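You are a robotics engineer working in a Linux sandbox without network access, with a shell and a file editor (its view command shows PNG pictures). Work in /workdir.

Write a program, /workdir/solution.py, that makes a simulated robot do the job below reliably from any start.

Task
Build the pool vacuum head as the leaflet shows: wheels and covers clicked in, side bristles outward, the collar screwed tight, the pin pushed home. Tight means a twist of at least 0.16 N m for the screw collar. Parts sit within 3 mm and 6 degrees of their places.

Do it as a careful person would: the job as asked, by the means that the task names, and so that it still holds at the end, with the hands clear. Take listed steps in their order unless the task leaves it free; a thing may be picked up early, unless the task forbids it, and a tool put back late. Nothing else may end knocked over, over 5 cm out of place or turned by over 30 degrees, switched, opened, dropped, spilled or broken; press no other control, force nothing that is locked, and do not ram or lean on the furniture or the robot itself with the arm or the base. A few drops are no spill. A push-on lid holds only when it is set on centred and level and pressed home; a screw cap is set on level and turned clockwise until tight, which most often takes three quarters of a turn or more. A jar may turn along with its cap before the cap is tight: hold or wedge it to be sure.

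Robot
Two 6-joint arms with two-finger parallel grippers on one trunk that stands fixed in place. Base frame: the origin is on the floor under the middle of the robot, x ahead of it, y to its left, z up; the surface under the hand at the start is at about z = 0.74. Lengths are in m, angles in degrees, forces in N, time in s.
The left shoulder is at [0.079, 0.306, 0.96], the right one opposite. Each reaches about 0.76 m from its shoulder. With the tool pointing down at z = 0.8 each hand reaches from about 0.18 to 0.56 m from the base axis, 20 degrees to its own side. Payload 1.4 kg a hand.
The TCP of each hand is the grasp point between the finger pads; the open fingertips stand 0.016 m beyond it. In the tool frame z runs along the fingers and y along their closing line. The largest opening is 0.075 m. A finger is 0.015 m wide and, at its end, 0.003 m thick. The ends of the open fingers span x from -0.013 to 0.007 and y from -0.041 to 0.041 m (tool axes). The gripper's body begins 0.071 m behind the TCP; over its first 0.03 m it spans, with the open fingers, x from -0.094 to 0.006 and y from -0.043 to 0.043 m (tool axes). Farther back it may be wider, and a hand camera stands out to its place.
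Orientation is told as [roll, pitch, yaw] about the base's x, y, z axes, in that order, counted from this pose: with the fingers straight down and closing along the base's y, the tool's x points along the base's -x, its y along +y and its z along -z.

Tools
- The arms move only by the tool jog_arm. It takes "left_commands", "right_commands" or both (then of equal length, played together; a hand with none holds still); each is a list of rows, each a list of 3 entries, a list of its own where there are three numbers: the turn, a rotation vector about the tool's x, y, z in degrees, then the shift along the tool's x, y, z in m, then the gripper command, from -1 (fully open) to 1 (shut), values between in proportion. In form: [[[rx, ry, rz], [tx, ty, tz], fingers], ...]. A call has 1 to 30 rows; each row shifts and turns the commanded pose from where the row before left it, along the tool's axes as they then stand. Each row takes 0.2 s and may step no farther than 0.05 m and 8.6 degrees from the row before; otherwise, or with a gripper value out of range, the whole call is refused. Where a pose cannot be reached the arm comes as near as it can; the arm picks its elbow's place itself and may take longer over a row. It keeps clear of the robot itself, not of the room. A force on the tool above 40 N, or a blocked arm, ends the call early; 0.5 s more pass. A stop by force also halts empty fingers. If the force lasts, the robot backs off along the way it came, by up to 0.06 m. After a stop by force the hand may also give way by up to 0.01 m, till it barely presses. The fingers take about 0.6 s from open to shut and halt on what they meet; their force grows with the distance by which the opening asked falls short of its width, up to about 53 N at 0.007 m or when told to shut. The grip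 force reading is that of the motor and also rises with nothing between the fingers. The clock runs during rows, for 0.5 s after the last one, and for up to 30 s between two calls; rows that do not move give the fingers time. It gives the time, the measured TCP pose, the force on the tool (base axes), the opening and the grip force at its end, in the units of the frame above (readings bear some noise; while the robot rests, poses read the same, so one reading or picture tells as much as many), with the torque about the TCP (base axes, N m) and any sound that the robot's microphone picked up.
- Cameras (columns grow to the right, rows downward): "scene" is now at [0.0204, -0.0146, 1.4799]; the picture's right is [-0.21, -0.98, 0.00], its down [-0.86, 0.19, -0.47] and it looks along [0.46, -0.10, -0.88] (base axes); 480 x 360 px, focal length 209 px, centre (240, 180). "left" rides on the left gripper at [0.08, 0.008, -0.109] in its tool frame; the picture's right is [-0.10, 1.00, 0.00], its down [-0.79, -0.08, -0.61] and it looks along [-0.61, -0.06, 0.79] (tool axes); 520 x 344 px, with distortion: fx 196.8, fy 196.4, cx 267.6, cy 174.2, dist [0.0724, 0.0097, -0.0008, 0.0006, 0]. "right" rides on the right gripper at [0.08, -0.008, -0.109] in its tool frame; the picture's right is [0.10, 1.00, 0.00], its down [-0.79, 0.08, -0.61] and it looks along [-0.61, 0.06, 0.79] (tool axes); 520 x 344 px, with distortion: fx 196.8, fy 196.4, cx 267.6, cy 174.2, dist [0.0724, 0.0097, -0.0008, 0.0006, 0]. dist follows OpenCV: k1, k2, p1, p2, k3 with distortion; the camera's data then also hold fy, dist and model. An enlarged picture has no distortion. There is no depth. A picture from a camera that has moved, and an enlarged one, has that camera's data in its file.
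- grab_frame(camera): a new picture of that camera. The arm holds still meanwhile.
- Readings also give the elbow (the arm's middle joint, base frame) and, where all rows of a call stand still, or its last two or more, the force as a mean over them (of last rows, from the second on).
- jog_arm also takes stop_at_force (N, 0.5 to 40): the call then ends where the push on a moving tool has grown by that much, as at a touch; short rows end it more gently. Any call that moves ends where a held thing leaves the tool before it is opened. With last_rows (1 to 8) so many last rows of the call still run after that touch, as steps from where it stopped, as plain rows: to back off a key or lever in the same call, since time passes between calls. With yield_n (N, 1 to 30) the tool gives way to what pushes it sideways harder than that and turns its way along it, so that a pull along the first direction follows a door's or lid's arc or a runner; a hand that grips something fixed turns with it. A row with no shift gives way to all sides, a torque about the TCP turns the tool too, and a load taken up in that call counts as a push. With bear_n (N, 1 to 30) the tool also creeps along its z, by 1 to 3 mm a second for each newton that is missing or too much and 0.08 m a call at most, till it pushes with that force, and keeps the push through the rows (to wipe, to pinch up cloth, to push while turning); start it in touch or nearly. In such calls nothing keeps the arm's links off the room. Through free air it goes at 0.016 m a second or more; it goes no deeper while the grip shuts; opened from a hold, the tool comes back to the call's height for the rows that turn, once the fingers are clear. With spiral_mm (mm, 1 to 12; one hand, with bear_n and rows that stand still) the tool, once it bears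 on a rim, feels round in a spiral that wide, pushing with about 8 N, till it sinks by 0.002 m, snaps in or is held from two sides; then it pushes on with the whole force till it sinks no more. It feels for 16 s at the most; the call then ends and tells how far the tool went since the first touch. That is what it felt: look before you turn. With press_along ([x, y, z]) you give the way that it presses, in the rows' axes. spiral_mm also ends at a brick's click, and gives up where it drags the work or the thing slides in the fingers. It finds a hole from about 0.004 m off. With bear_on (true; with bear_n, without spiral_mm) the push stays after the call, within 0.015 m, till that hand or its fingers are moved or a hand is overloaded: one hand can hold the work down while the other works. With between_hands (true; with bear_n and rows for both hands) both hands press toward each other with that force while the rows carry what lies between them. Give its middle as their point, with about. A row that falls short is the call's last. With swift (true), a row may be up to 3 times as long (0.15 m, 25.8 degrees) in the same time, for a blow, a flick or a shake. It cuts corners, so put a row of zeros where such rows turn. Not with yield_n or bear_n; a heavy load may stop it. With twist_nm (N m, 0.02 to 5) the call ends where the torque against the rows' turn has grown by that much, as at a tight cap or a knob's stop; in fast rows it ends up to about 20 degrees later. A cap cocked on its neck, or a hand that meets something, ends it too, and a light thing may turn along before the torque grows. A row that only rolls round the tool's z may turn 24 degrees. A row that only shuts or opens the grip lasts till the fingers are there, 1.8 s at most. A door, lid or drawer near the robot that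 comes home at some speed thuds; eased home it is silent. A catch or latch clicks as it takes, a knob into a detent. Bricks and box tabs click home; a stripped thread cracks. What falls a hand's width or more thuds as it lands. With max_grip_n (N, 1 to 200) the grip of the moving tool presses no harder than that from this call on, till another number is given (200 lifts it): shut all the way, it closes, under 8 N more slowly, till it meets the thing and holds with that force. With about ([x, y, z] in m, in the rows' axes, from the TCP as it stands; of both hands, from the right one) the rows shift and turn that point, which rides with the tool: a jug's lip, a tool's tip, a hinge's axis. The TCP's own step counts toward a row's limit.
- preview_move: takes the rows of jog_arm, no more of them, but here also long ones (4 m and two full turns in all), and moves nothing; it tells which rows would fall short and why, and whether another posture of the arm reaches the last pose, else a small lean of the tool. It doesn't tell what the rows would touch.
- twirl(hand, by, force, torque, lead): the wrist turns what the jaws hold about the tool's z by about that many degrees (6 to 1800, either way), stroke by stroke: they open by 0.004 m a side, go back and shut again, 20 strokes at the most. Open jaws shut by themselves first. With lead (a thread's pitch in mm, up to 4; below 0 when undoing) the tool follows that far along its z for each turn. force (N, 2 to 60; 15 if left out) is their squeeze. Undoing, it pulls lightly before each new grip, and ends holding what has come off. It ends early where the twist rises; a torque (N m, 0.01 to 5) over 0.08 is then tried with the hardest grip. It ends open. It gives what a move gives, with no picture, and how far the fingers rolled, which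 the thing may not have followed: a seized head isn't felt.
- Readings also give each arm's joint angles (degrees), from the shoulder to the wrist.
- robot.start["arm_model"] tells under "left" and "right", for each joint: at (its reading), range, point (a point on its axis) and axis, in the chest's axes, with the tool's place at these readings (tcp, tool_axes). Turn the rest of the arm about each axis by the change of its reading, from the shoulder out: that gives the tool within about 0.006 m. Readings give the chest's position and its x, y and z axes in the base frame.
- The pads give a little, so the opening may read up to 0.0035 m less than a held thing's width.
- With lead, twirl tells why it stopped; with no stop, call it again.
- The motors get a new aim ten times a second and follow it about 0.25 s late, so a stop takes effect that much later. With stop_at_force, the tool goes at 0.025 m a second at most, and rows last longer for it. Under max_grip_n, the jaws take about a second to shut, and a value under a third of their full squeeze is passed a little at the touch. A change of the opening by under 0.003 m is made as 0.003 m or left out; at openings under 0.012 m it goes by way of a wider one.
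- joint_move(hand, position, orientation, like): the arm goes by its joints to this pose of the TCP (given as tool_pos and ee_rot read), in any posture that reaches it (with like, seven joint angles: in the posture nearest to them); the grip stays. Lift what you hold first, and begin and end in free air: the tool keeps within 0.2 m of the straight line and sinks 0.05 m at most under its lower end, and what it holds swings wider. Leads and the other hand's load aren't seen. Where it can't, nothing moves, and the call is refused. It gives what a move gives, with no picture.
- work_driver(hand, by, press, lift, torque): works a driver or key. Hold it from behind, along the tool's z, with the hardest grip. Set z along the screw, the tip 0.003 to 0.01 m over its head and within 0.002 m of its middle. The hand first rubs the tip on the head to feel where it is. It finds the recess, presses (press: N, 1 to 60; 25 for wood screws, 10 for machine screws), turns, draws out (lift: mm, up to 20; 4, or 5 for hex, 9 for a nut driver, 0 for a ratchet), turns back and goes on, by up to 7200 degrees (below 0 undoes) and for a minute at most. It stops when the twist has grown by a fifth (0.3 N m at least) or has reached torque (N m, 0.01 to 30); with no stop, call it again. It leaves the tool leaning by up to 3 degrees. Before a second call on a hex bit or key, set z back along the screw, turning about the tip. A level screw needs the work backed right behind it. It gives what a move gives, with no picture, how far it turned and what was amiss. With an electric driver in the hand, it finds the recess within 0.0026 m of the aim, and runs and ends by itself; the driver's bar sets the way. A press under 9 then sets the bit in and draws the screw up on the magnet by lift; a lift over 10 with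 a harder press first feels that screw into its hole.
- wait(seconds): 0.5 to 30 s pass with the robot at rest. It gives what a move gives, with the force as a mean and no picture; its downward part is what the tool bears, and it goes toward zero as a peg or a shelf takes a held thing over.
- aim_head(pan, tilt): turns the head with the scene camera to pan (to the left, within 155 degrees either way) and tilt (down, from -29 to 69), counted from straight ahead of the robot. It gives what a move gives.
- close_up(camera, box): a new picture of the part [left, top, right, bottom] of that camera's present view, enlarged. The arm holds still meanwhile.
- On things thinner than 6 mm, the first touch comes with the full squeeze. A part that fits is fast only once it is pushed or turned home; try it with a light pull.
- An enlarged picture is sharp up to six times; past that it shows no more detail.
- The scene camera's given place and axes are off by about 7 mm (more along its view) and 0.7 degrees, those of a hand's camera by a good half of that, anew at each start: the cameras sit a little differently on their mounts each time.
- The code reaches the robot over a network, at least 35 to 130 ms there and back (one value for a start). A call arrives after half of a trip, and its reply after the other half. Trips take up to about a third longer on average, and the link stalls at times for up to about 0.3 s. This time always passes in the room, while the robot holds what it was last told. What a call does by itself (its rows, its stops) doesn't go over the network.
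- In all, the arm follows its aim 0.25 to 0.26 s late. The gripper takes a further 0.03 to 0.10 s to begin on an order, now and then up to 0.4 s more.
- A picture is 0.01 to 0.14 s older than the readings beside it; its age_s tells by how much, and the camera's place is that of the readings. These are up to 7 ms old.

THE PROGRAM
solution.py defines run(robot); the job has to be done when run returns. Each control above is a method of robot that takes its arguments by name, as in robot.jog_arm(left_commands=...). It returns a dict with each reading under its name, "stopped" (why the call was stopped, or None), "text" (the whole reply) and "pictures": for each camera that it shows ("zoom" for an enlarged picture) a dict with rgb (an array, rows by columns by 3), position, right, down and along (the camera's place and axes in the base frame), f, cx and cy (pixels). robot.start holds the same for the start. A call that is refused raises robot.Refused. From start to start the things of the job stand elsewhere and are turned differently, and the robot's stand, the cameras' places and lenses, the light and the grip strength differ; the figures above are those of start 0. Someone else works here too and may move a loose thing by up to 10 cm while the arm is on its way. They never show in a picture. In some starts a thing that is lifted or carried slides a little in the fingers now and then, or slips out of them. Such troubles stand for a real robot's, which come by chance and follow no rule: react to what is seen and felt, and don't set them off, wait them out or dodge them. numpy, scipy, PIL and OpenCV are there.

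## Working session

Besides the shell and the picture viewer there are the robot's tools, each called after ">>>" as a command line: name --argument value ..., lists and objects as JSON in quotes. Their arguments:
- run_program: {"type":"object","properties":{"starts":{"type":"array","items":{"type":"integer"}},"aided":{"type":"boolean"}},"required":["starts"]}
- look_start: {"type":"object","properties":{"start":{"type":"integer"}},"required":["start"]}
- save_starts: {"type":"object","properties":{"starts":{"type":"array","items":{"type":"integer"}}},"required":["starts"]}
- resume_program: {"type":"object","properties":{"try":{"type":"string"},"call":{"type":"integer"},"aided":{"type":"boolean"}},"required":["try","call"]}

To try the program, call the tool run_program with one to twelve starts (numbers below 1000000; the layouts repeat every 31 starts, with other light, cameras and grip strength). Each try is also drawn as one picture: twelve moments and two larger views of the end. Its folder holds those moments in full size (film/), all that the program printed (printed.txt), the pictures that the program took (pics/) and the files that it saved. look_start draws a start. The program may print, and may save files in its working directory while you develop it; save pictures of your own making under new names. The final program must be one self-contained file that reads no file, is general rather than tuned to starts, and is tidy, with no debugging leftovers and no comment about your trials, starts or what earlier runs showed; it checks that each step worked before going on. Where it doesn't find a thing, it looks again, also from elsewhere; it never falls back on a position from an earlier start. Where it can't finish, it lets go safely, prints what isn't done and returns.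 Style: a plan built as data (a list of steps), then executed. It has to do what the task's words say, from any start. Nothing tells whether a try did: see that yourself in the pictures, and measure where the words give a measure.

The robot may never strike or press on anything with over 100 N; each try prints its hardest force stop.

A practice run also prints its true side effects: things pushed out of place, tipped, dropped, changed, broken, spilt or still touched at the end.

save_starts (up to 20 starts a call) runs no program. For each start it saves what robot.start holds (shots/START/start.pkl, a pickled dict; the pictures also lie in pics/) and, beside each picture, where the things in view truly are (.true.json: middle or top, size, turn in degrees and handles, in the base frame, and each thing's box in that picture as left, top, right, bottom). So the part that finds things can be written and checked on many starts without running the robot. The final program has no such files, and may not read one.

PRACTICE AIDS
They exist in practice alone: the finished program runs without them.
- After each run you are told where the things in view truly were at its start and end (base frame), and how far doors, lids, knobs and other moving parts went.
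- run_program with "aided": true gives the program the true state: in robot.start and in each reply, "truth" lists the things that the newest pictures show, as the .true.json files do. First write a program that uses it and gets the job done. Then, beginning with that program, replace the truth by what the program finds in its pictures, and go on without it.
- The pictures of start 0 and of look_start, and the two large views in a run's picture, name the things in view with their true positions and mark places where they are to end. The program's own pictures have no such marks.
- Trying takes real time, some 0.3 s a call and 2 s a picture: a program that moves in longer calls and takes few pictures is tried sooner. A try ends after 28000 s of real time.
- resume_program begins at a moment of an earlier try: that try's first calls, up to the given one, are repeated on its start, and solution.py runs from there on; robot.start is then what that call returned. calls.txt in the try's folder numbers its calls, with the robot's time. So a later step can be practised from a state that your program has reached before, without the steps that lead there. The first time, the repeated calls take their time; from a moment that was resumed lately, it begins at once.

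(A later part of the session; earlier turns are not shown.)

```bash
cd /workdir; cat src/g_job.py
```

```text
# ---------------------------------------------------------------- the work

class Worker:
    """Moves one arm at a time, and knows what it holds."""

    def __init__(self, robot):
        self.robot, self.bench = robot, Bench(robot)
        self.arms = [Arm(robot, 'left'), Arm(robot, 'right')]
        self.arm = self.kind = self.hold = self.fallen = None
        self.clarity, self.vain_sweeps = 0.0, 0

    # -- getting about

    def hand(self):
        """The hand and what it holds, as they hide things from its camera."""
        return [(hand_shape(self.arm.opening), self.arm.T)] + ([(self.kind.shape, self.held())] if self.hold else [])

    def held(self):
        return self.arm.T @ inv(self.hold.tool)

    def carry(self, kind, hold=None):
        self.kind, self.hold, self.clarity = kind, hold, 0.0
        self.bench.carried, self.arm.load = kind, kind.weight if kind else 0.0

    def travel(self, goal):
        """Goes up, over all that is in the way, and down to the goal."""
        arm = self.arm
        load = apply(inv(self.hold.tool), cloud(self.kind.shape, 12 * MM)) if self.hold else np.zeros((0, 3))
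        start, via, end = way_over(arm, goal, Relief(self.bench.airspace()), load)
        if norm(offset(arm.T, arm.calibration.pose(start))[:3]) > 5 * MM:
            arm.line(arm.calibration.pose(start))
        arm.follow([via, end], 5 * DEG)
        if norm(offset(arm.calibration.pose(end), goal)[:3]) > 5 * MM:
            arm.line(goal)

    def settle(self, tool, tolerance, at=FINGERTIPS):
        """Brings a point of the empty hand to its place, within so many mm."""
        if norm(apply(tool - self.arm.T, at)) > 5 * MM:
            self.arm.line(tool, learn=False)
        self.arm.trim(tool, at, tolerance * MM)
        if norm(apply(tool - self.arm.T, at)) > 6 * MM:
            raise Trouble('something holds the hand back')

    def park(self):
        if self.arm:
            self.travel(self.arm.calibration.pose(PARKED))

    def use(self, arm):
        if arm is not self.arm:
            self.park()
            self.arm = arm
        arm.resume()

    # -- getting ready

    def clear_view(self):
        for arm in self.arms:
            arm.resume()
            raised = arm.calibration.joints(shifted(arm.T, UP * max(0, 1.0 - arm.T[2, 3])))
            arm.follow([raised, np.r_[-60 * DEG, PARKED[1:]], PARKED], 6 * DEG)

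    def survey(self):
        self.park()
        self.bench.overview()

    def find_fingers(self):
        """Corrects the camera's place on the hand by the outline of the fingers."""
        arm, fits = self.arm, []
        for width in (0.025, 0.055):
            arm.open(width)
            pic, fingers = arm.picture(apply(arm.T, np.array([0, 0, -5 * MM])), 2.7), finger_shape(arm.opening)
            pic.T, along = arm.mount, arm.mount[:3, 2]
            pic.maps['dark'] = ramp(pic.image.max(2), 84, 43)
            starts = search(fingers, 'dark', [pose(along * d * MM) for d in (-5, 0, 5)], pic, (), 0.012, along)
            T, quality = max((fit(fingers, T, [pic], belief(4, 0.4), (), (3, 2, 1, 0.5), pose()) for _, T in starts),
                             key=lambda f: f[1])
            dev_fit('fingers', arm.side, quality, T, pic, fingers, ())  # DEV
            if quality > 0.5:
                fits.append(offset(pose(), T))
        arm.open(WIDEST)
        if fits:
            arm.mount = inv(moved(pose(), np.mean(fits, 0))) @ arm.mount
        return bool(fits)

    def calibrate(self, arm):
        """Learns where the tool truly is from views of the deck in many postures."""
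        self.use(arm)
        relief, deck = Relief(self.bench.airspace()), self.bench.deck
        side = np.sign(arm.chain.root[1])
        points = [apply(deck, np.array([0, y * side, 0])) for y in (0.11, 0.02, -0.06)]
        fingers_found, tried = False, []
        for _ in range(16):
            close = len(arm.calibration.views) >= 3
            distances = np.array((0.22, 0.27) if close else (0.27, 0.33)) + 0.08 * self.bench.missing(FORK)
            found = [viewpoints(arm, p, distances, relief, 0.03 if close else 0.06) for p in points]
            tools, q = (np.concatenate(x) for x in zip(*found))
            gaps = [np.linalg.norm((q - other) * [1.5, 1.5, 1, 1, 1.5, 0.5], axis=1) for other in tried]
            best = np.min(gaps, 0).argmax() if tried else reach_cost(arm, tools, [0 * UP]).argmin()
            tried.append(q[best])
            self.travel(tools[best])
            fingers_found = fingers_found or self.find_fingers()
            pics = [arm.picture(), arm.picture(apply(arm.T, np.array([0.01, 0, 0.09])), 1.8)]
            T, quality = self.bench.sight_deck(pics, self.hand(), 0.025 if close else 0.055, calibrated=False)
            note('calib', '%.2f' % quality, offset(arm.T, deck @ inv(T) @ arm.T) / np.repeat([MM, DEG], 3))  # DEV
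            if fingers_found and quality > 0.38:
                arm.calibration.learn(arm.q, arm.strain, deck @ inv(T) @ arm.T)
            if len(arm.calibration.views) >= 10:
                return
        if len(arm.calibration.views) < 5:
            raise Trouble('the hand camera does not make out the deck')

    # -- looking for parts

    def unseen(self):
        return [kind for kind in PARTS if self.bench.missing(kind) > 0]

    def go_to_view(self, point, distances=(0.28, 0.34), unlike=(), along=-UP):
        """Brings a hand's camera to where it looks at that point of the table, about along that way and from another
        side than in those pictures; False if neither gets there."""
        point, relief, options = np.r_[point[:2], TABLE], Relief(self.bench.airspace()), []
        distances = (0.31, 0.34, 0.37) if self.bench.missing(FORK) else distances
        for arm in [self.arm] if self.hold else self.arms:
            tools = viewpoints(arm, point, distances, relief)[0]
            rays = tools[:, :3, :3] @ SIGHT
            costs = 8 * (1 - rays @ along) + reach_cost(arm, tools, [0 * UP]) / 2 + (arm is not self.arm)
            for pic in unlike:
                costs += 30 * np.maximum(0, rays @ unit(point - pic.T[:3, 3]) - 0.78) + 2 * (arm is not self.arm)
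            options += [(cost, arm, tool) for cost, tool in zip(costs, tools) if np.isfinite(cost)]
        if options:
            _, arm, tool = min(options, key=lambda o: o[0])
            self.use(arm)
            if not self.hold:
                arm.prepare(WIDEST)
            self.travel(tool)
        return bool(options)

    def find_fallen(self, kind, around):
        """Looks there for a part that may lie in any way and on anything."""
        if self.go_to_view(around):
            for T in self.bench.suspects(kind, self.arm.picture(), self.hand(), pose(around))[:3]:
                views = []
                for _ in range(3):
                    if self.go_to_view(T[:3, 3], (0.21, 0.25, 0.3), [wide for wide, _ in views]):
                        views.append((self.arm.picture(), self.arm.picture(T[:3, 3], 2.8)))
                dev_views(self, kind, T, views)  # DEV
                if views and self.bench.identify(kind, T[:3, 3], views):
                    return
                self.bench.mistaken.append((kind, T))

    def sweep(self):
        """Looks over the table with the hands' cameras till all parts are found, first behind the tall things."""
        bench = self.bench
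        eye = np.array(self.robot.start['pictures']['scene']['position'])
        shadows = [t.T[:3, 3] + 0.07 * unit((t.T[:3, 3] - eye) * [1, 1, 0]) for t in bench.loose if t.kind is FORK]
        places = [bench.middle + [x, y, 0] for x, y in (
            (0.17, -0.2), (0.17, -0.42), (-0.08, -0.48), (-0.08, -0.26), (0.17, 0.0),
            (0.17, 0.2), (0.17, 0.42), (-0.08, 0.48), (-0.08, 0.26), (-0.12, 0.0))]
        for point in shadows + places:
            if self.unseen() and self.go_to_view(point):
                bench.survey(self.arm.picture(), self.hand(), pose(point), 0.17)
                note('sweep', point, [k.name for k in self.unseen()])  # DEV
        for point in [bench.middle + [0, 0.1, 0], bench.middle - [0, 0.1, 0]] + places:
            for kind in self.unseen():
                self.find_fallen(kind, point)
        self.vain_sweeps += bool(self.unseen())

    # -- taking a part

    def take(self, route, thing):
        kind, bench, near = route.kind, self.bench, None
        for _ in range(4):
            cost, arm, hold, tool = route.pick(thing, near)
            if not np.isfinite(cost):
                raise Trouble(f'the {kind.name} is out of reach')
            above = shifted(tool, UP * max(0.04, kind.top(thing.T) + 0.045 - tool[2, 3]))
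            if near and arm is near[0] and apart(tool, near[1]) < 0.03 and angle(tool[:3, :3].T @ near[1][:3, :3]) < 0.35:
                break
            self.use(arm)
            roomy = Relief(bench.obstacles(thing)).gap(placed(above, finger_cloud(WIDEST)), 2) > 5 * MM
            arm.prepare(WIDEST if roomy else hold.width + 18 * MM)
            self.travel(above)
            self.inspect(thing)
            near = arm, tool
        note('take', kind.name, arm.side, '%.1f' % cost, 'at', thing.T[:3, 3] * 1e3, 'w', hold.width, 'q', arm.calibration.joints(tool) / DEG)  # DEV
        grasp, thing.tried = inv(thing.T) @ tool, (*thing.tried, tool[:3, :3])
        arm.prepare(hold.width + 18 * MM)
        arm.line(shifted(tool, UP * (above[2, 3] - tool[2, 3] - 0.02)))
        if not bench.inspect(arm, thing):
            self.inspect(thing)
            if apart(thing.T @ grasp, tool) > 8 * MM or angle((inv(tool) @ thing.T @ grasp)[:3, :3]) > 15 * DEG:
                raise Trouble(f'the {kind.name} has been moved')
        arm.line(thing.T @ grasp)
        bench.inspect(arm, thing)
        self.settle(thing.T @ grasp, kind.aim)
        arm.shut(kind.squeeze)
        note('grip', arm.opening * 1e3, hold.width * 1e3, arm.reply[arm.side + '_grasp_force'])  # DEV
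        if not -4.5 * MM < arm.opening - hold.width < 2.5 * MM:
            arm.open(hold.width + 18 * MM)
            raise Trouble(f'the fingers did not shut on the {kind.name} as they should')
        bench.loose.remove(thing)
        twin = min((thing.T @ pose(R=S) for S in kind.same), key=lambda T: angle((inv(T @ hold.tool) @ tool)[:3, :3]))
        grasp = inv(twin) @ arm.T
        self.carry(kind, replace(hold, tool=grasp @ pose([0, apply(inv(grasp) @ hold.tool, FINGERTIPS)[1], 0])))
        arm.line(shifted(arm.T, UP * 0.025))
        self.sight_held()

    def inspect(self, thing):
        if len(thing.tried) > 3 or not self.bench.inspect(self.arm, thing, rough=True):
            self.bench.loose.remove(thing)
            self.bench.mistaken.append((thing.kind, thing.T))
            raise Lost(f'the {thing.kind.name} is not where it was')

    def check_grip(self):
        if self.hold and self.arm.opening < self.hold.width - 6 * MM:
            self.fallen = self.kind, self.held()[:3, 3]
            self.carry(None)
            raise Lost(f'the {self.fallen[0].name} has slipped out of the fingers')

    def sight_held(self, pic=None, others=()):
        """Measures how the part sits in the fingers, and looks farther if it seems to have slid."""
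        self.check_grip()
        kind, arm, T, tips = self.kind, self.arm, self.held(), self.arm.T @ pose(FINGERTIPS)
        pic = pic or arm.picture(T[:3, 3], kind.zoom)
        others, info = self.hand()[:1] + list(others), belief((2, 1, 2), (1.5, 4, 1.5), arm.T[:3, :3])
        line = self.hold.tool[:3, 1]
        square = turn_onto((line * (abs(line) > 0.17)) @ self.hold.tool[:3, :3], [0, 1, 0])
        best = measure(kind.shape, T, [pic], info, others, tips @ pose(R=square) @ inv(tips) @ T)
        if best[1] < max(0.3, 0.8 * self.clarity):
            for turn in (0, -7, 7, -15, 15, -25, 25)[:1 if kind is WHEEL else 7]:
                starts = [tips @ pose([x, 0, z], ry(turn * DEG)) @ inv(tips) @ T
                          for x, z in grid([0, -5, 5], [0, -5, 5, 10]) * MM]
                start = Outline(kind.shape, starts[0], [pic], others).best(starts, info, 2.5, 1)[0]
                found = fit(kind.shape, start, [pic], info, others, (1.5, 0.6))
                best = found if found[1] > best[1] + 0.06 else best
        dev_fit('held', kind.name, best[1], best[0], pic, kind.shape, others)  # DEV
        d = offset(inv(arm.T) @ T, inv(arm.T) @ best[0]) / np.repeat([MM, DEG], 3)  # DEV
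        if abs(d).max() > 1 or not self.clarity or best[1] < 0.8 * self.clarity: note('held', '%.2f' % best[1], d, 'w %.1f' % (arm.opening * 1e3))  # DEV
        self.hold, self.clarity = replace(self.hold, tool=inv(best[0]) @ arm.T), best[1]

    def let_go(self):
        arm, width = self.arm, self.hold.width
        self.carry(None)
        arm.relax()
        arm.open(width + 14 * MM)
        arm.rise(0.04)

    def set_down(self, tool):
        arm, kind = self.arm, self.kind
        part = tool @ inv(self.hold.tool)
        self.travel(shifted(tool, UP * 0.018))
        self.sight_held()
        arm.line(shifted(part @ self.hold.tool, -UP * 2 * MM), learn=False)
        T = kind.settled(self.held())
        self.bench.loose.append(Thing(kind, kind.lying(T[:3, :3], *T[:2, 3], 0), askew=T[2, 2] < 0.2 and kind is not WHEEL))
        self.let_go()

    def put_down(self):
        route = Route(self.bench, self.arms, self.kind, self.kind.seats[0])
        self.set_down(route.place(self.arm, self.hold, afresh=True)[0])

    def put_aside(self, thing, clear_of):
        route = Route(self.bench, self.arms, thing.kind, thing.kind.seats[0], clear_of)
        self.take(route, thing)
        self.set_down(route.place(self.arm, self.hold, afresh=True)[0])

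    def draw_nearer(self, thing):
        """Draws a part that lies far out over the table with the tips of the shut fingers."""
        arm, tool, pull = best_pull(self.arms, thing, Relief(self.bench.obstacles(thing)))
        note('pull', arm.side, thing.T[:3, 3] * 1e3, tool[:3, 3] * 1e3, pull * 1e3, arm.calibration.joints(tool) / DEG)  # DEV
        self.use(arm)
        arm.prepare(0)
        self.travel(shifted(tool, UP * 0.025))
        arm.line(tool, learn=False)
        try:
            arm.load = -3.0
            arm.line(shifted(tool, pull), 2 * DEG, learn=False)
        finally:
            arm.load = 0.0
        arm.relax()
        arm.rise(0.04)
        self.bench.loose.remove(thing)
        self.survey()
        self.sweep()

    def make_room(self, route, thing):
        """For a part that neither hand gets at: puts aside what is in the way, or else draws the part nearer."""
        bench = self.bench
        if self.go_to_view(thing.T[:3, 3], (0.2, 0.26, 0.32)):
            self.inspect(thing)
        if np.isfinite(route.pick(thing)[0]):
            at_limit = all(apart(thing.T, pose(arm.chain.root)) > 0.65 for arm in self.arms)
            return self.draw_nearer(thing) if at_limit else None
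        for other in sorted(bench.loose, key=lambda t: apart(t.T, thing.T)):
            if other is not thing and other.kind in PARTS and (other.kind is FORK or apart(other.T, thing.T) < 0.17):
                bench.loose.remove(other)
                cost = Route(bench, self.arms, route.kind, route.seat).pick(thing)[0]
                bench.loose.append(other)
                if np.isfinite(cost):
                    return self.put_aside(other, thing.T)
        self.draw_nearer(thing)

    # -- at the deck

    def sight_seat(self, reach=0.0):
        """Measures the deck, which may be off by `reach`, and the held part together; gives the enlarged picture."""
        self.check_grip()
        arm, bench = self.arm, self.bench
        close = (self.held()[:3, 3], self.kind.zoom) if self.hold else (apply(arm.T, np.array([0, 0, 0.03])), 1.9)
        pics = [arm.picture(*close)]
        T, quality = (bench.deck, 0) if reach else bench.glimpse_deck(pics[0], self.hand())
        for reach in (max(reach, 6 * MM), 30 * MM):
            if quality < 0.37:
                pics = pics if len(pics) > 1 else [arm.picture(), *pics]
                T, quality = max((T, quality), bench.sight_deck(pics, self.hand(), reach), key=lambda f: f[1])
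        d = offset(bench.deck, T) / np.repeat([MM, DEG], 3)  # DEV
        if abs(d).max() > 2.5 or quality < 0.4: note('deck', '%.2f' % quality, d)  # DEV
        if quality < 0.3:
            raise Lost('the deck is not where it was')
        bench.deck = T
        if self.hold:
            self.sight_held(pics[-1], bench.assembly())
        return pics[-1]

    def reach_on_deck(self, arm, tool, width, above=0.03):
        """Takes the empty hand down to a pose in the deck's frame."""
        self.use(arm)
        arm.prepare(width)
        self.travel(shifted(self.bench.deck @ tool, UP * above))
        self.sight_seat(12 * MM)
        arm.line(shifted(self.bench.deck @ tool, UP * 0.012))
        self.sight_seat()
        self.settle(shifted(self.bench.deck @ tool, UP * 0.012), 1.5)
        arm.line(self.bench.deck @ tool)
        self.sight_seat()

    def sight_fitted(self, part):
        """Where a fitted part is in the deck's frame."""
        kind, bench, pic = part.kind, self.bench, self.sight_seat(12 * MM)
        T, others = bench.deck @ part.T, self.hand() + bench.assembly(part)
        if kind is PIN:
            pic = self.arm.picture(T[:3, 3], 4.5)
        info = belief(0.4 + 3 * abs(np.array(kind.inward)), 3, bench.deck[:3, :3])
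        starts = [shifted(T, -bench.deck[:3, :3] @ kind.inward * d * MM) for d in np.arange(0, kind.proud, 4)]
        guided = max((measure(kind.shape, start, [pic], info, others) for start in starts), key=lambda f: f[1])
        free = measure(kind.shape, guided[0], [pic], belief(6, 6), others)
        T, quality = free if free[1] > guided[1] + 0.12 else guided
        dev_fit('seated', kind.name, quality, T, pic, kind.shape, others, bench.deck @ part.T)  # DEV
        note('SEATED', kind.name, '%.2f %.2f' % (guided[1], free[1]), offset(part.T, inv(bench.deck) @ T) / np.repeat([MM, DEG], 3), offset(part.T, inv(bench.deck) @ free[0])[:3] / MM, self.arm.sounds)  # DEV
        if quality < 0.22:
            bench.fitted.remove(part)
            raise Lost(f'the {kind.name} is not in its seat')
        return inv(bench.deck) @ T

    def tamp(self, part, high):
        """Presses a part home with the fingertips, harder and harder till it clicks."""
        kind, bench, tip = part.kind, self.bench, np.array([7, 0, 16]) * MM
        top = [0, 0, kind.top(part.T) - part.T[2, 3] + max(3, high) * MM]
        holds = [Pinch(pose(top, rz(h * DEG) @ ry(-a * DEG) @ DOWN) @ pose(-tip), 12 * MM, 0, True)
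                 for h in (90, 270) for a in (5, 15, 25, 35)]
        arm, (tool,) = best_hold(self.arms, self.arm, [bench.deck @ pose(part.T[:3, 3])], holds, Relief(bench.obstacles()))
        tool = inv(bench.deck) @ tool
        self.reach_on_deck(arm, shifted(tool, UP * 4 * MM), 12 * MM)
        self.settle(bench.deck @ shifted(tool, UP * 4 * MM), 1.2, tip)
        arm.line(bench.deck @ shifted(tool, -UP * 6 * MM), learn=False)
        with suppress(Halted):
            for force in (15, 24, 31, 38, 46)[:5 if kind.clicks else 2]:
                if not self.clicked():
                    arm.press(-UP * force, tip)
                    note('tamp', force, np.array(arm.reply[arm.side + '_wrist_force']), (apply(inv(bench.deck) @ arm.T, tip) - apply(tool, tip)) / MM)  # DEV
        arm.relax()
        arm.rise(0.04)

    def clicked(self):
        return any(arm.sounds.rfind('snap') > arm.sounds.rfind('pop') for arm in self.arms)

    def hush(self):
        for arm in self.arms:
            arm.sounds = ''


class Seating:
    """Brings the held part through its gates into its seat. Lengths are in mm, along the deck's axes.

    One big joint drives the part in, as that keeps its line best; others steer it beforehand. What the camera
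    tells is a little off, so it keeps odds on where the opening truly is, and betters them with every try."""
    OFFSETS = np.linspace(-5, 5, 51)

    def __init__(self, worker, seat, tool):
        self.worker, self.arm, self.kind, self.bench = worker, worker.arm, worker.kind, worker.bench
        self.inward = np.array(self.kind.inward, float)
        self.across = np.eye(3)[self.inward == 0]
        self.seated = inv(self.bench.deck) @ tool @ inv(worker.hold.tool)
        self.seated[:3, 3] = self.kind.entering(seat)[:3, 3]
        self.nose = self.inward * self.kind.nose * MM
        self.joints = ([1, 3, 4] if self.inward[2] else [0, 1, 3]) + [5] * bool(self.kind.period)
        self.driver, self.farther = np.arange(6) == self.joints[0], self.kind.farther
        radii = np.hypot(*np.meshgrid(self.OFFSETS, self.OFFSETS))
        self.odds = np.exp(-0.5 * (radii / 0.7) ** 2) + 0.03 * np.exp(-0.5 * (radii / 2) ** 2)

    def ray(self):
        return unit((inv(self.worker.hold.tool) - self.arm.mount)[:3, 3]) @ (inv(self.arm.T) @ self.bench.deck)[:3, :3]

    def tip(self):
        return apply(inv(self.worker.hold.tool), self.nose)

    def way(self):
        return self.bench.deck[:3, :3] @ self.inward

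    def goal(self, before, aim=(0, 0)):
        away = np.dot(aim, self.across) + self.farther * self.ray() - before * self.inward
        return self.bench.deck @ shifted(self.seated, away * MM) @ self.worker.hold.tool

    def drive(self, distance, q):
        """The driver's turn that takes the nose inward by that distance."""
        return self.driver * distance * MM / (self.way() @ self.arm.chain.jacobian(q, self.tip())[:3, self.joints[0]])

    def standing(self):
        """How far the nose is before the seat, how far it is off to the sides, and the part's tilt."""
        part = inv(self.bench.deck) @ self.worker.held()
        miss = (apply(part, self.nose) - apply(self.seated, self.nose)) / MM - self.farther * self.ray()
        axis = (part @ inv(self.seated))[:3, :3] @ self.inward
        return -miss @ self.inward, self.across @ miss, norm(np.cross(axis, self.inward))

    def look(self, reach=0.0):
        self.worker.sight_seat(reach)
        note('standing', '%.1f' % self.standing()[0], self.standing()[1], rotvec((inv(self.bench.deck) @ self.worker.held() @ inv(self.seated))[:3, :3]) / DEG)  # DEV

    def next_gate(self):
        before, _, tilt = self.standing()
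        return next((gate for gate in self.kind.gates if before + 22 * tilt > gate[0] - 2.2), None)

    def chances(self, play, offsets):
        return ndtr((play - abs(self.OFFSETS - offsets)) / 0.3)

    def best_aim(self, gate):
        A, B = (self.chances(play, self.OFFSETS[:, None]) for play in gate[1:])
        return self.OFFSETS[list(np.unravel_index((A @ self.odds @ B).argmax(), A.shape))]

    def approach(self):
        """Sights the seat from over the whole assembly."""
        hover = self.goal(self.kind.gates[0][0] + 8)
        bottom = self.kind.bottom(hover @ inv(self.worker.hold.tool))
        self.worker.travel(shifted(hover, UP * max(0.01, self.bench.top() + 0.012 - bottom)))
        self.arm.resume()
        self.look(12 * MM)

    def set_out(self, gate):
        """Goes, with all joints, to where a stroke leads into the gate with the part level."""
        q = self.arm.calibration.joints(self.goal(gate[0]))
        self.arm.line(self.arm.calibration.pose(q - self.drive(8, q)))
        self.look(6 * MM)

    def line_up(self, gate, aim):
        room, leeway = (6.5, 2.5) if gate is self.kind.gates[0] else (4.5, 1.4)
        tolerance = np.where(self.driver, leeway, np.clip(0.35 * min(gate[1:]), 0.22, 0.8)) * MM
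        self.arm.trim(self.goal(gate[0], aim), self.tip(), tolerance, self.joints, self.drive(room, self.arm.q))

    def stroke(self, before):
        turns = self.arm.corrections(self.goal(before), self.tip(), self.joints)[0]
        with suppress(Halted):
            self.arm.follow(self.arm.q + turns * self.driver, 0.6 * DEG, self.driver, learn=False)

    def slide(self, before, aim=(0, 0)):
        with suppress(Halted):
            self.arm.line(self.goal(before, aim), 1.5 * DEG, learn=False)

    def insist(self):
        """A light push, under which a part that has landed on a lead-in slides on."""
        self.arm.press(self.way() * 3.5, self.tip(), self.way() * 3 * MM, 4)
        self.arm.relax(2)

    def try_gate(self, gate):
        before, _, tilt = self.standing()
        if before > gate[0] + 14 or tilt > 2.2 * DEG and gate is self.kind.gates[0]:
            self.set_out(gate)
        aim = self.best_aim(gate)
        self.line_up(gate, aim)
        if min(gate[1:]) < 1:
            self.look()
            self.line_up(gate, aim)
        self.stroke(gate[0] - 8)
        self.look()
        if self.next_gate() is gate:
            note('INSIST')  # DEV
            self.insist()
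            self.look()
        if self.next_gate() is gate:
            self.missed(gate, aim)
        note('GATE', gate[0], 'aim', aim, 'BLOCKED farther %.1f' % self.farther if self.next_gate() is gate else 'passed')  # DEV

    def missed(self, gate, aim):
        """Learns from a part that rests on the rim of a gate: how far off that is, and where the opening is not."""
        self.farther -= 0.6 * np.clip(self.standing()[0] - gate[0], -3, 3) * (self.ray() @ self.inward)
        self.farther = np.clip(self.farther, self.kind.farther - 4, self.kind.farther + 4)
        for at in (aim, self.standing()[1]):
            self.odds *= 1 - 0.55 * np.outer(*map(self.chances, gate[1:], at))

    def push_home(self):
        kind, arm = self.kind, self.arm
        with suppress(Halted):
            if self.standing()[0] > kind.short + 4:
                self.slide(kind.short)
                self.look()
            left = max(0, self.standing()[0] - kind.short)
            for force in kind.pushes:
                if not self.worker.clicked():
                    arm.press(self.way() * force, self.tip(), self.way() * left * MM)
                    note('press', force, np.array(arm.reply[arm.side + '_wrist_force']))  # DEV
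                left = 0

    def through(self):
        return self.next_gate() is None or self.worker.clicked()

    def run(self):
        self.approach()
        try:
            self.set_out(self.kind.gates[0])
            for _ in range(12):
                if not self.through():
                    self.try_gate(self.next_gate())
            if not self.through():
                raise Trouble(f'the {self.kind.name} does not go in')
            self.push_home()
        except Trouble:
            self.worker.check_grip()
            self.slide(self.kind.gates[0][0] + 10)
            raise
        self.worker.check_grip()
        self.bench.fitted.append(Thing(self.kind, self.seated))
        self.worker.let_go()


class ForkSeating(Seating):
    """The ribs beside the lug have no lead-in. So the fork comes tilted and a little short: its lower edge dips
    between the ribs and is swept against the far one, and then the other edge is clear of the near one."""

    def insist(self):
        if self.next_gate() is self.kind.gates[0]:
            return super().insist()
        before = self.standing()[0]
        self.slide(before - 1.5, (9, 0))
        self.look()
        self.slide(before - 9, (6, 0))

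    def push_home(self):
        self.seated = self.kind.like(self.kind.seats[0], self.seated)
        self.slide(3)
        self.look()
        super().push_home()


class PinSeating(Seating):
    """The pin goes in level. No single joint takes it far along its line, so that only brings its tip to the hole."""

    def next_gate(self):
        return self.kind.gates[0] if self.standing()[0] > 26 else None

    def try_gate(self, gate):
        aim = self.best_aim(gate)
        self.line_up(gate, aim)
        self.look()
        self.line_up(gate, aim)
        self.stroke(gate[0] - 4)
        self.look()
        self.slide(19)
        self.look()
        note('GATE', gate[0], 'aim', aim, 'BLOCKED' if self.next_gate() else 'passed')  # DEV
        if self.next_gate():
            self.missed(gate, aim)
            self.set_out(gate)

    def push_home(self):
        """Held lightly, the pin follows its holes and does not jam."""
        self.arm.shut(8)
        for beyond in (0, 4, 8):
            if self.standing()[0] > self.kind.short:
                self.slide(5 - beyond)
                self.look()
                note('light', beyond, self.arm.reply[self.arm.side + '_grasp_force'])  # DEV


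SEATINGS = {FORK: ForkSeating, PIN: PinSeating}
```

```bash
cd /workdir; cat src/f_plan.py src/h_steps.py
```

```text
# ---------------------------------------------------------------- room to move

def cloud(shape, gap):
    """Points, about gap apart, along the edges and across the faces of the shape's solids."""
    points = []
    for corners in shape.corners:
        for a, b, c in corners[ConvexHull(corners).simplices]:
            n = int(max(norm(a - b), norm(b - c), norm(c - a)) / gap) + 1
            w = grid(np.arange(n + 1), np.arange(n + 1)) / n
            w = w[w.sum(1) <= 1.001]
            points.append(a + w @ [b - a, c - a])
    points = np.vstack(points)
    points = points[np.argsort(-np.linalg.norm(points - points.mean(0), axis=1))]
    return points[np.unique(np.round(points / gap), axis=0, return_index=True)[1]].astype(np.float32)


@lru_cache(maxsize=256)
def finger_cloud(width):
    """The fingers, shut on a thing of that width and let go of it."""
    shut, loose = (cloud(finger_shape(w), 4 * MM) for w in (width + 3 * MM, min(WIDEST, width + 14 * MM)))
    keep = np.arange(len(shut)) % 4 == 0
    return np.r_[shut[(shut[:, 2] > 0) | keep], loose[loose[:, 2] > 0], loose[loose[:, 2] <= 0][::3]]


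def body_cloud():
    s = Shape()
    s.box((-94, 8), (-47, 47), (-105, -68), False)
    s.drum(38, -200, -105, at=(-44, 0))
    s.box((66, 97), (-23, 23), (-128, -95), False)
    s.box((0, 66), (-15, 15), (-135, -112), False)
    return cloud(s, 15 * MM)


BODY = body_cloud()
GUARDS = np.array([(x, y * c, z, r) for c in SIGNS for x, y, z, r in (      # balls that the robot keeps off its stand
    (-3, 35, -5, 36), (-3, 50, -49, 35), (77, 5, -128, 41), (-82, 46, -60, 40))]) * MM
STAND_EDGE = np.array([0.143, 0.85])
EYE, SIGHT = np.array([80, 0, -109]) * MM, unit([-0.42, 0, 0.9])


def placed(poses, points):
    poses = poses.astype(np.float32)
    return points @ poses[..., :3, :3].swapaxes(-1, -2) + poses[..., None, :3, 3]


class Relief:
    """The height of whatever stands on the table, with a narrow, a middling and a wide margin around it."""
    CELL, CORNER = 2 * MM, np.float32([-0.4, -1.0])

    def __init__(self, solids):
        top = np.full((1000, 700), TABLE, np.float32)
        for P in sorted((apply(T, c) for shape, T in solids for c in shape.corners), key=lambda P: P[:, 2].max()):
            hull = cv2.convexHull(np.round((P[:, :2] - self.CORNER) / self.CELL).astype(np.int32))
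            cv2.fillConvexPoly(top, hull, float(max(TABLE, P[:, 2].max())))
        self.maps = [cv2.dilate(top, cv2.getStructuringElement(cv2.MORPH_ELLIPSE, (n, n))) for n in (3, 9, 19)]

    def gap(self, P, margin):
        """How high the lowest of the points P is over what is under it."""
        cell = np.clip((P[..., :2] - self.CORNER) / self.CELL + 0.5, 0, [699, 999]).astype(int)
        return (P[..., 2] - self.maps[margin][cell[..., 1], cell[..., 0]]).min(-1)


def reach_cost(arm, tools, shifts):
    """How awkward the tool poses are for the arm, also when so shifted; infinite where it can't take them."""
    leeway = np.min([arm.chain.leeway(arm.calibration.rough_joints(pose(d) @ tools)) for d in shifts], 0)
    lean = np.arccos(np.clip(-tools[..., 2, 2], -1, 1))
    x, z = np.moveaxis(np.maximum(placed(tools, GUARDS[:, :3])[..., ::2] - STAND_EDGE, 0), -1, 0)
    room = (np.hypot(x, z) - GUARDS[:, 3]).min(-1)
    cost = ((lean / (30 * DEG)) ** 2 + (np.maximum(0, 22 * DEG - leeway) / (14 * DEG)) ** 2
            + (np.maximum(0, 50 * MM - room) / (20 * MM)) ** 2)
    return np.where((leeway > 2 * DEG) & (lean < 58 * DEG) & (room > 12 * MM), cost, np.inf)


def crowding_cost(tools, width, relief):
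    """How near the hand comes to things, and whether they block its camera; infinite where it would touch."""
    fingers, body = placed(tools, finger_cloud(width)), placed(tools, BODY)
    sight = placed(tools, np.float32(np.linspace(EYE, FINGERTIPS, 14)[:-2]))
    cost = 0.8 * (relief.gap(fingers, 1) < 0) + 1.0 * (relief.gap(body, 2) < 15 * MM) + 1.5 * (relief.gap(sight, 0) < 0)
    cost += 8 * ramp(body[..., 2].min(-1) - TABLE, 18 * MM, 5 * MM)
    return np.where((relief.gap(fingers, 0) > 0.5 * MM) & (relief.gap(body, 1) > 5 * MM), cost, np.inf)


def hold_costs(arm, poses, turns, holds, relief, shifts):
    """For each pose of a part and each hold: the cost with the best of the turns, and the tool's pose."""
    poses, turns, costs, chosen = np.array(poses)[:, None], np.array([pose(R=R) for R in turns]), [], []
    for hold in holds:
        tools = poses @ (turns @ hold.tool)
        cost, downward = np.full(tools.shape[:2], np.inf), tools[..., 2, 2] < -0.5
        cost[downward] = reach_cost(arm, tools[downward], shifts)
        cost[np.argsort(np.argsort(cost, -1), -1) >= max(3, 200 // len(poses))] = np.inf
        reached = np.isfinite(cost)
        batches = np.array_split(tools[reached], reached.sum() // 300 + 1)
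        cost[reached] += hold.cost + np.concatenate([crowding_cost(batch, hold.width, relief) for batch in batches])
        best = np.arange(len(poses)), cost.argmin(1)
        costs.append(cost[best])
        chosen.append(tools[best])
    return np.stack(costs, 1), np.stack(chosen, 1)


class Route:
    """The cheapest ways to bring a part of some kind to a seat, if need be by setting it down on the way.
    With `clear_of` it has to be set down, and well away from that pose."""
    RELAY = 4.0
    LIFTS = (UP * 0, UP * 0.045)

    def __init__(self, bench, arms, kind, seat, clear_of=None):
        self.bench, self.arms, self.kind, self.seat, self.clear_of = bench, arms, kind, seat, clear_of
        self.spots, self.relays, self.holds, self.rests = None, 0, kind.pinches, kind.rests
        if any(t.askew and t.kind is kind for t in bench.loose):
            self.widen()

    def widen(self):
        """Takes in the ways to right a part."""
        kind = self.kind
        self.spots, self.holds, self.rests = None, kind.pinches + kind.rolled_pinches(), [*kind.rests, *kind.attitudes()]

    def to_seat(self, arm, holds, relief, hover=True):
        kind, inward = self.kind, self.bench.deck[:3, :3] @ self.kind.inward
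        before = -inward * (kind.gates[0][0] + 12) * MM
        T = shifted(self.bench.deck @ kind.entering(self.seat), -inward * kind.short * MM)
        shifts = (0 * UP, before, before + UP * 0.02) if hover else [0 * UP]
        cost, tools = hold_costs(arm, [T], kind.either or kind.same, holds, relief, shifts)
        return np.where([hold.fits for hold in holds], cost[0], np.inf), tools[0]

    def places(self, relief, R):
        """Free places on the table for a part that lies so; for one that is put aside, also far from there."""
        places = grid(np.arange(0.24, 0.62, 0.012), np.arange(-0.6, 0.6, 0.012), [TABLE + MM])
        radius = np.linalg.norm(np.vstack(self.kind.shape.corners) @ R[:2].T, axis=1).max()
        ring = np.c_[np.r_[circle(12), circle(6) / 2] * radius, np.zeros(18)]
        free = self.bench.on_table(places, radius + 0.015) & (relief.gap(places[:, None] + ring, 2) > 0)
        if self.clear_of is None:
            free &= abs(places[:, 1]) < 0.42
        else:
            free &= np.linalg.norm(places - self.clear_of[:3, 3], axis=1) > 0.24
        places = places[free, :2]
        return places[spread(places, 28, np.linalg.norm(places - [0.3, 0], axis=1).argmin(), 0.04)] if free.any() else []

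    def find_spots(self, thing):
        """Poses in which to set the part down, and what it costs to go on from each."""
        kind, relief = self.kind, Relief(self.bench.obstacles(thing))
        lies = [(kind.lying(rz(a * DEG) @ R, x, y, 0), self.RELAY + 4 * bool(i)) for i, R in enumerate(self.rests)
                for x, y in self.places(relief, R)[:28 if i < len(kind.rests) else 16]
                for a in range(0, max(1, 360 if i else kind.period), 30)]
        if not lies:
            raise Trouble('there is no free place on the table')
        poses, tolls = (np.array(x) for x in zip(*lies))
        there = np.array([hold_costs(arm, poses, kind.same, self.holds, relief, self.LIFTS)[0] for arm in self.arms])
        onward = direct = np.array([self.to_seat(arm, self.holds, relief)[0] for arm in self.arms])
        for _ in range(4):
            rest = tolls + (there + onward[:, None]).min((0, 2))
            onward = np.minimum(direct, (there + rest[:, None]).min(1))
        if self.clear_of is not None:
            others = [t.T for t in self.bench.loose if t is not thing] + [self.bench.deck @ S for S in BRUSH.seats]
            rest = np.minimum(rest, 20) / 4 + [(0.25 / min(apart(T, other) for other in others)) ** 2 for T in poses]
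            onward = (there + rest[:, None]).min(1)
        self.spots = poses, rest, onward

    def options(self, thing):
        """Every way to take the thing: its cost, the arm, the hold and the tool's pose."""
        kind, relief = self.kind, Relief(self.bench.obstacles(thing))
        sunk = UP * max(0, TABLE - kind.bottom(thing.T))
        for i, arm in enumerate(self.arms):
            cost, tools = hold_costs(arm, [shifted(thing.T, sunk)], kind.same, self.holds, relief, self.LIFTS)
            onward = self.spots[2][i] if self.spots else self.to_seat(arm, self.holds, relief)[0]
            for c, hold, tool in zip(cost[0] + onward, self.holds, tools[0]):
                repeats = sum(angle(R.T @ tool[:3, :3]) < 15 * DEG for R in thing.tried)
                yield c + 3 * repeats, arm, hold, shifted(tool, -sunk)

    def pick(self, thing, near=None):
        """The best way to take the thing; one near a given arm and pose is preferred."""
        def rank(option):
            cost, arm, _, tool = option
            return cost + 0.7 * (near is not None and (near[0] is not arm or angle((inv(tool) @ near[1])[:3, :3]) > 0.26))
        best = min(self.options(thing), key=rank)
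        if not self.spots and (best[0] > self.RELAY + 1 or self.clear_of is not None):
            self.find_spots(thing)
            best = min(self.options(thing), key=rank)
        return best

    def choose(self, things):
        """The thing that is best taken next."""
        things = sorted(things, key=lambda thing: min(option[0] for option in self.options(thing)))
        if self.pick(things[0])[0] > self.RELAY + 1:
            things.sort(key=lambda thing: self.pick(thing)[0])
        return things[0]

    def place(self, arm, hold, afresh=False):
        """Where to take a part that is so held: the tool's pose there, and whether that is at the seat."""
        relief = Relief(self.bench.obstacles())
        (cost,), (tool,) = self.to_seat(arm, [hold], relief)
        if not np.isfinite(cost):
            (cost,), (tool,) = self.to_seat(arm, [hold], relief, hover=False)
            cost += 3
        cost += 100 * afresh
        if cost > self.RELAY + 2 + 2 * self.relays:
            if not self.spots:
                self.find_spots(None)
            poses, rest, _ = self.spots
            costs, tools = hold_costs(arm, poses, self.kind.same, [hold], relief, self.LIFTS)
            costs = costs[:, 0] + np.minimum(rest, 50) + 2 * np.linalg.norm(poses[:, :2, 3] - arm.T[:2, 3], axis=1)
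            if costs.min() < cost:
                self.relays += 1
                return tools[costs.argmin(), 0], False
        if np.isfinite(cost):
            return tool, True
        if self.rests is not self.kind.rests:
            raise Trouble('there is no place within reach for it')
        self.widen()
        return self.place(arm, hold, afresh)


def best_hold(arms, busy, poses, holds, relief, spans=(1,)):
    """The arm, and its tool's poses, with which to hold a part through a span of successive ones of these poses."""
    options = []
    for arm in arms:
        cost, tools = hold_costs(arm, poses, [np.eye(3)], holds, relief, (0 * UP, 0.025 * UP))
        options += [(cost[i:i + span, j].max() + 0.7 * (arm is not busy) - span / 2, arm, tools[i:i + span, j])
                    for span in spans for i, j in np.ndindex(len(poses) - span + 1, len(holds))]
    cost, arm, tools = min(options, key=lambda o: o[0])
    note('best hold', '%.1f' % cost, len(tools), arm.side, arm.calibration.joints(tools[0]) / DEG, arm.calibration.joints(tools[-1]) / DEG)  # DEV
    if not np.isfinite(cost):
        raise Trouble('neither hand gets at it')
    return arm, tools


def best_pull(arms, thing, relief):
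    """The arm, the tool's pose with the fingertips on or just behind a part, and the way to draw it from there."""
    kind, options = thing.kind, []
    top, half = np.r_[thing.T[:2, 3], kind.top(thing.T) - MM], abs(kind.shape.corners[0]).max(0)
    for arm in arms:
        x, y, _ = top - arm.chain.root
        heading = rz(np.arctan2(y, x))
        turns = [heading @ ry(-a) @ rz(h) @ DOWN for a, h in grid(np.arange(20, 58, 6), [-90, -45, 0, 45, 90]) * DEG]
        for aside in (0, -25, 25, -45, 45):
            out = heading @ rz(aside * DEG)[:, 0]
            track = top - np.outer(np.linspace(0, 0.08, 9), out)
            if relief.gap(track * [1, 1, 0] + UP * (TABLE + MM), 2) < 0:
                continue
            for beyond in np.linspace(0, (half / np.maximum(abs(out @ thing.T[:3, :3]), 1e-6)).min() + 8 * MM, 6):
                tools = np.array([pose(top + out * beyond, R) @ pose([0, 0, -16 * MM]) for R in turns])
                cost = reach_cost(arm, tools, (0 * UP, 0.025 * UP, -0.07 * out)) / 4 + abs(aside) / 45 - beyond / 0.01
                cost += sum(crowding_cost(pose(UP * 5 * MM - out * d) @ tools, 0, relief) for d in (0, 0.035, 0.07)) / 3
                options.append((cost.min(), arm, tools[cost.argmin()], -0.07 * out))
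    cost, *best = min(options, key=lambda o: o[0], default=[np.inf])
    if not np.isfinite(cost):
        raise Trouble(f'the {kind.name} is out of reach')
    return best


def spread(points, count, first, least=0.0):
    """Indices of up to so many points that lie far from each other."""
    chosen, distance = [first], np.linalg.norm(points - points[first], axis=1)
    while len(chosen) < count and distance.max() > least:
        chosen.append(distance.argmax())
        distance = np.minimum(distance, np.linalg.norm(points - points[chosen[-1]], axis=1))
    return chosen


def viewpoints(arm, point, distances, relief, clear=0.03):
    """Tool poses from which the hand's camera looks down at the point past the fingertips, and their joints."""
    tools = np.array([pose(point, rz(h) @ ry(-a) @ rx(b) @ DOWN) @ pose(-EYE - SIGHT * d) for h, a, b, d in
                      grid(np.arange(0, 360, 15) * DEG, np.array([-30, -15, 0, 12, 25]) * DEG,
                           np.array([-15, 0, 15]) * DEG, distances)])
    q = arm.calibration.rough_joints(tools)
    good = arm.chain.leeway(q) > 12 * DEG
    good[good] = relief.gap(placed(tools[good], np.r_[BODY, finger_cloud(WIDEST)]), 2) > clear
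    return tools[good], q[good]


def way_over(arm, goal, relief, load):
    """The lowest path by which the tool, with a load's points, passes from over its place to over the goal."""
    width = max(arm.opening, (1 - arm.fingers) * WIDEST / 2)
    points = np.r_[BODY, finger_cloud(round(width, 3))[::3], load].astype(np.float32)
    ends, best = (arm.T, goal), (np.inf, None)
    for height in np.arange(min(T[2, 3] for T in ends), 1.1, 0.012):
        a, b = (arm.calibration.joints(shifted(T, UP * max(0, height - T[2, 3]))) for T in ends)
        middle = arm.calibration.pose((a + b) / 2)
        outward = unit((middle[:3, 3] - arm.chain.root) * [1, 1, 0])
        for detour in (0, -0.06, 0.06, -0.12, -0.18) if apart(*ends) > 0.12 else (0,):
            via = arm.calibration.joints(shifted(middle, outward * detour + UP * max(0, height - middle[2, 3])))
            path = np.r_[np.linspace(a, via, 16), np.linspace(via, b, 16)[1:]]
            cost = height + 0.15 * abs(detour)
            if cost < best[0] and relief.gap(placed(np.array([arm.calibration.pose(q) for q in path]), points),
                                             2).min() > 12 * MM:
                best = cost, (a, via, b)
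        if height > best[0]:
            break
    if best[1] is None:
        raise Trouble('there is no free way')
    return best[1]


# ---------------------------------------------------------------- the steps

class Job(Worker):
    def get_ready(self):
        if self.bench.deck is None:
            self.clear_view()
        self.survey()
        note('missing', [k.name for k in self.unseen()])  # DEV
        for arm in self.arms[::-1]:
            if len(arm.calibration.views) < 5:
                self.calibrate(arm)
        self.sweep()

    def free_seat(self, kind):
        """Of the seats that are still empty, the one farthest from the parts."""
        bench = self.bench
        middle = np.mean([t.T for t in bench.loose if t.kind is kind] or [bench.deck], 0)
        seats = [S for S in kind.seats if not any(t.kind is kind and apart(t.T, S) < 0.01 for t in bench.fitted)]
        return max(seats, key=lambda S: apart(bench.deck @ S, middle))

    def fetch(self, kind, seat):
        """Takes one of the loose parts of that kind, and gives its route."""
        for _ in range(4):
            route, things = Route(self.bench, self.arms, kind, seat), [t for t in self.bench.loose if t.kind is kind]
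            things = [t for t in things if t.askew] or things
            if not things:
                raise Lost(f'no {kind.name} is in sight')
            thing = route.choose(things)
            if np.isfinite(route.pick(thing)[0]):
                self.take(route, thing)
                return route
            self.make_room(route, thing)
        raise Trouble(f'the {kind.name} is out of reach')

    def bring(self, kind):
        """Brings one part of that kind to a seat, if need be by way of the table."""
        if self.hold and self.kind is not kind:
            self.put_down()
        seat, afresh = self.free_seat(kind), bool(self.hold)
        route = Route(self.bench, self.arms, kind, seat) if self.hold else self.fetch(kind, seat)
        for _ in range(6):
            tool, at_seat = route.place(self.arm, self.hold, afresh)
            note('place', at_seat, tool[:3, 3] * 1e3, 'q', self.arm.calibration.joints(tool) / DEG)  # DEV
            if at_seat:
                self.hush()
                return SEATINGS.get(kind, Seating)(self, seat, tool).run()
            self.set_down(tool)
            self.take(route, self.bench.loose[-1])
            afresh = False
        raise Trouble(f'the {kind.name} could not be brought to its seat')

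    def mount(self, kind, count):
        """Sees to it that so many parts of that kind are home, going by the last one's click or else by its looks."""
        bench = self.bench
        if sum(t.kind is kind for t in bench.fitted) < count:
            self.bring(kind)
        part = bench.fitted[-1]
        for _ in range(3):
            if kind.clicks and self.clicked():
                return
            T = self.sight_fitted(part)
            miss, inward = offset(part.T, T), np.array(kind.inward)
            high, aside = -miss[:3] @ inward / MM, norm(np.cross(miss[:3], inward)) / MM
            askew = aside > 1.8 or norm(np.cross(miss[3:], inward)) > 5 * DEG
            if askew and kind is not PIN or high > (kind.gates[-1][0] - 2.2 if len(kind.pushes) > 1 else kind.proud):
                bench.fitted.remove(part)
                bench.loose.append(Thing(kind, bench.deck @ T, askew=True))
                raise Trouble(f'the {kind.name} is not in its seat')
            if high < kind.proud and not kind.clicks:
                return
            self.tamp(part, high)
        raise Trouble(f'the {kind.name} does not go home')

    def last_fitted(self, kind):
        """The part that was fitted last; it is fitted anew if it has come off."""
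        if self.bench.fitted[-1].kind is not kind:
            self.mount(kind, 1)
        return self.bench.fitted[-1]

    def poke_pin(self, pin, short):
        """Pushes the pin on with the backs of the shut fingers."""
        bench, way = self.bench, np.array(PIN.inward)
        holds = pinches((0, -16.7, -1.5), 0, [90], (39, 42, 45))
        behind = shifted(pin.T, -way * (short + 8 * MM))
        arm, (tool,) = best_hold(self.arms, self.arm, [bench.deck @ behind], holds, Relief(bench.obstacles(pin)))
        tool = inv(bench.deck) @ tool
        self.reach_on_deck(arm, tool, 0)
        with suppress(Halted):
            arm.line(bench.deck @ shifted(tool, way * (short + 12 * MM)), 1.5 * DEG, learn=False)
            note('poke', offset(tool, inv(bench.deck) @ arm.T)[:3] / MM - way * (short / MM + 8))  # DEV
            arm.press(bench.deck[:3, :3] @ way * 3, FINGERTIPS)
            note('poke press', offset(tool, inv(bench.deck) @ arm.T)[:3] / MM - way * (short / MM + 8))  # DEV
        arm.relax()
        arm.line(bench.deck @ tool)
        arm.rise(0.04)

    def squeeze_pin(self, short):
        """Squeezes the pin on, with one finger on its head and one behind the post that stops it."""
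        bench = self.bench
        grip = pinches((55, -4.6 - short / MM / 2, 42), 61, [0], [39])[0].tool
        arm = min(self.arms, key=lambda a: reach_cost(a, (bench.deck @ grip)[None], [0 * UP])[0] + (a is not self.arm))
        self.use(arm)
        arm.prepare(WIDEST)
        self.travel(shifted(bench.deck @ grip, UP * 0.04))
        for height in (0.012, 0):
            arm.line(shifted(bench.deck @ grip, UP * height))
            self.settle(shifted(bench.deck @ grip, UP * height), 1)
        note('squeeze at', offset(grip, inv(bench.deck) @ arm.T) / np.repeat([MM, DEG], 3), np.array(arm.reply[arm.side + '_wrist_force']))  # DEV
        for force in (10, 25):
            arm.shut(force)
            note('squeeze', force, 'w %.1f' % (arm.opening * 1e3), arm.reply[arm.side + '_grasp_force'])  # DEV
        home = 52.5 * MM < arm.opening < 54.8 * MM
        arm.open(arm.opening + 7 * MM)
        arm.rise(0.04)
        return home

    def pin_shortfall(self, pin):
        self.go_to_view((self.bench.deck @ pin.T)[:3, 3], (0.22, 0.26, 0.3), along=unit([0, 0.4, -1]))
        return (pin.T - self.sight_fitted(pin))[1, 3]

    def push_pin(self):
        """Pushes the pin till it is seen to be home. If it sticks, the deck would slide, so then it is squeezed."""
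        pin = self.last_fitted(PIN)
        short = self.pin_shortfall(pin)
        for squeeze in (False, False, True, False, True):
            if not squeeze or short > 14 * MM:
                self.poke_pin(pin, short)
            elif self.squeeze_pin(short):
                return
            short = self.pin_shortfall(pin)
            if short < 1.8 * MM:
                return
        raise Trouble('the pin does not go home')

    def screw_collar(self):
        """Turns the collar clockwise, stroke by stroke, till it is down and resists."""
        bench, collar = self.bench, self.last_fitted(COLLAR)
        poses = [bench.deck @ pose(collar.T[:3, 3] + UP * 4 * MM, rz(a * DEG)) for a in range(120, -121, -10)]
        arm, tools = best_hold(self.arms, self.arm, poses, COLLAR.pinches, Relief(bench.obstacles(collar)), (11, 9, 7))
        tools, width = inv(bench.deck) @ tools, COLLAR.pinches[0].width + 12 * MM
        self.reach_on_deck(arm, tools[0], width)
        for _ in range(30):
            self.settle(bench.deck @ tools[0], 1.5)
            arm.shut(COLLAR.squeeze)
            q0, d0 = arm.T, bench.deck  # DEV
            if abs(arm.opening - COLLAR.pinches[0].width) > 3 * MM:
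                arm.open(width)
                raise Trouble('the fingers did not shut on the collar as they should')
            path, tight = [arm.calibration.joints(bench.deck @ shifted(T, -UP * 3 * MM)) for T in tools], False
            try:
                arm.follow(path[1:], 2.5 * DEG, learn=False, twist_nm=0.35)
            except Halted:
                tight = any(arm.resists(np.sign(path[-1] - path[0])[5]) for _ in range(3))
            note('stroke', _, tight, 'w %.1f' % (arm.opening * 1e3), offset(q0, arm.T) / np.repeat([MM, DEG], 3), np.round(arm.reply[arm.side + '_moment'], 2).tolist(), np.array(arm.reply[arm.side + '_wrist_force']))  # DEV
            arm.relax(2)
            arm.open(width)
            reached = np.argmin([angle((inv(bench.deck @ T) @ arm.T)[:3, :3]) for T in tools])
            arm.follow([arm.calibration.joints(bench.deck @ T) for T in tools[max(0, reached - 1)::-1]])
            high = (self.sight_fitted(collar) - collar.T)[2, 3]
            note('deck moved', offset(d0, bench.deck) / np.repeat([MM, DEG], 3))  # DEV
            if tight and high < 2 * MM:
                return arm.rise(0.04)
        raise Trouble('the collar does not get tight')

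    def recover(self, trouble):
        """Gets the hand clear after a step has failed, and finds again what is lost."""
        if self.arm:
            with suppress(Lost):
                self.check_grip()
            with suppress(Halted):
                if not self.hold:
                    self.arm.open(max(self.arm.opening, 0.03))
                self.arm.rise(max(0.01, min(0.06, TABLE + 0.16 - self.arm.T[2, 3])))
        fallen, self.fallen = self.fallen, None
        if fallen and trouble:
            self.find_fallen(*fallen)
        if trouble and self.bench.deck is not None and (self.unseen() or isinstance(trouble, Lost) and not fallen):
            self.survey()
            self.sweep()

    def attempt(self, action, *arguments):
        """Does a step, in several tries if need be; gives what is amiss if none succeeds."""
        trouble, self.vain_sweeps = None, 0
        for _ in range(10):
            if self.vain_sweeps > 2:
                break
            try:
                if trouble:
                    self.recover(trouble)
                return action(self, *arguments)
            except Exception as error:
                trouble = error
                note('TROUBLE', repr(error), '' if isinstance(error, Trouble) else __import__('traceback').format_exc())  # DEV
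        return trouble

    def give_up(self):
        """Sets down what the hand holds, and takes the hands clear."""
        with suppress(Trouble, self.robot.Refused):
            self.recover(None)
            if self.hold:
                self.put_down()
            self.park()


def plan():
    steps = [('find the parts and calibrate the arms', Job.get_ready)]
    for kind in PARTS:
        count = len(kind.seats)
        steps += [(f'fit the {kind.name}' + f' no. {n}' * (count > 1), Job.mount, kind, n) for n in range(1, count + 1)]
        steps += [('screw the collar tight', Job.screw_collar)] * (kind is COLLAR)
    return steps + [('push the pin home', Job.push_pin), ('take the hands clear', Job.park)]


def run(robot):
    job, steps = Job(robot), plan()
    for i, (name, *step) in enumerate(steps):
        trouble = job.attempt(*step)
        if trouble:
            job.give_up()
            print(f'Could not {name}: {trouble}.')
            print('Not done:', '; '.join(step[0] for step in steps[i:-1]))
            return
    print('The vacuum head is built.')
```

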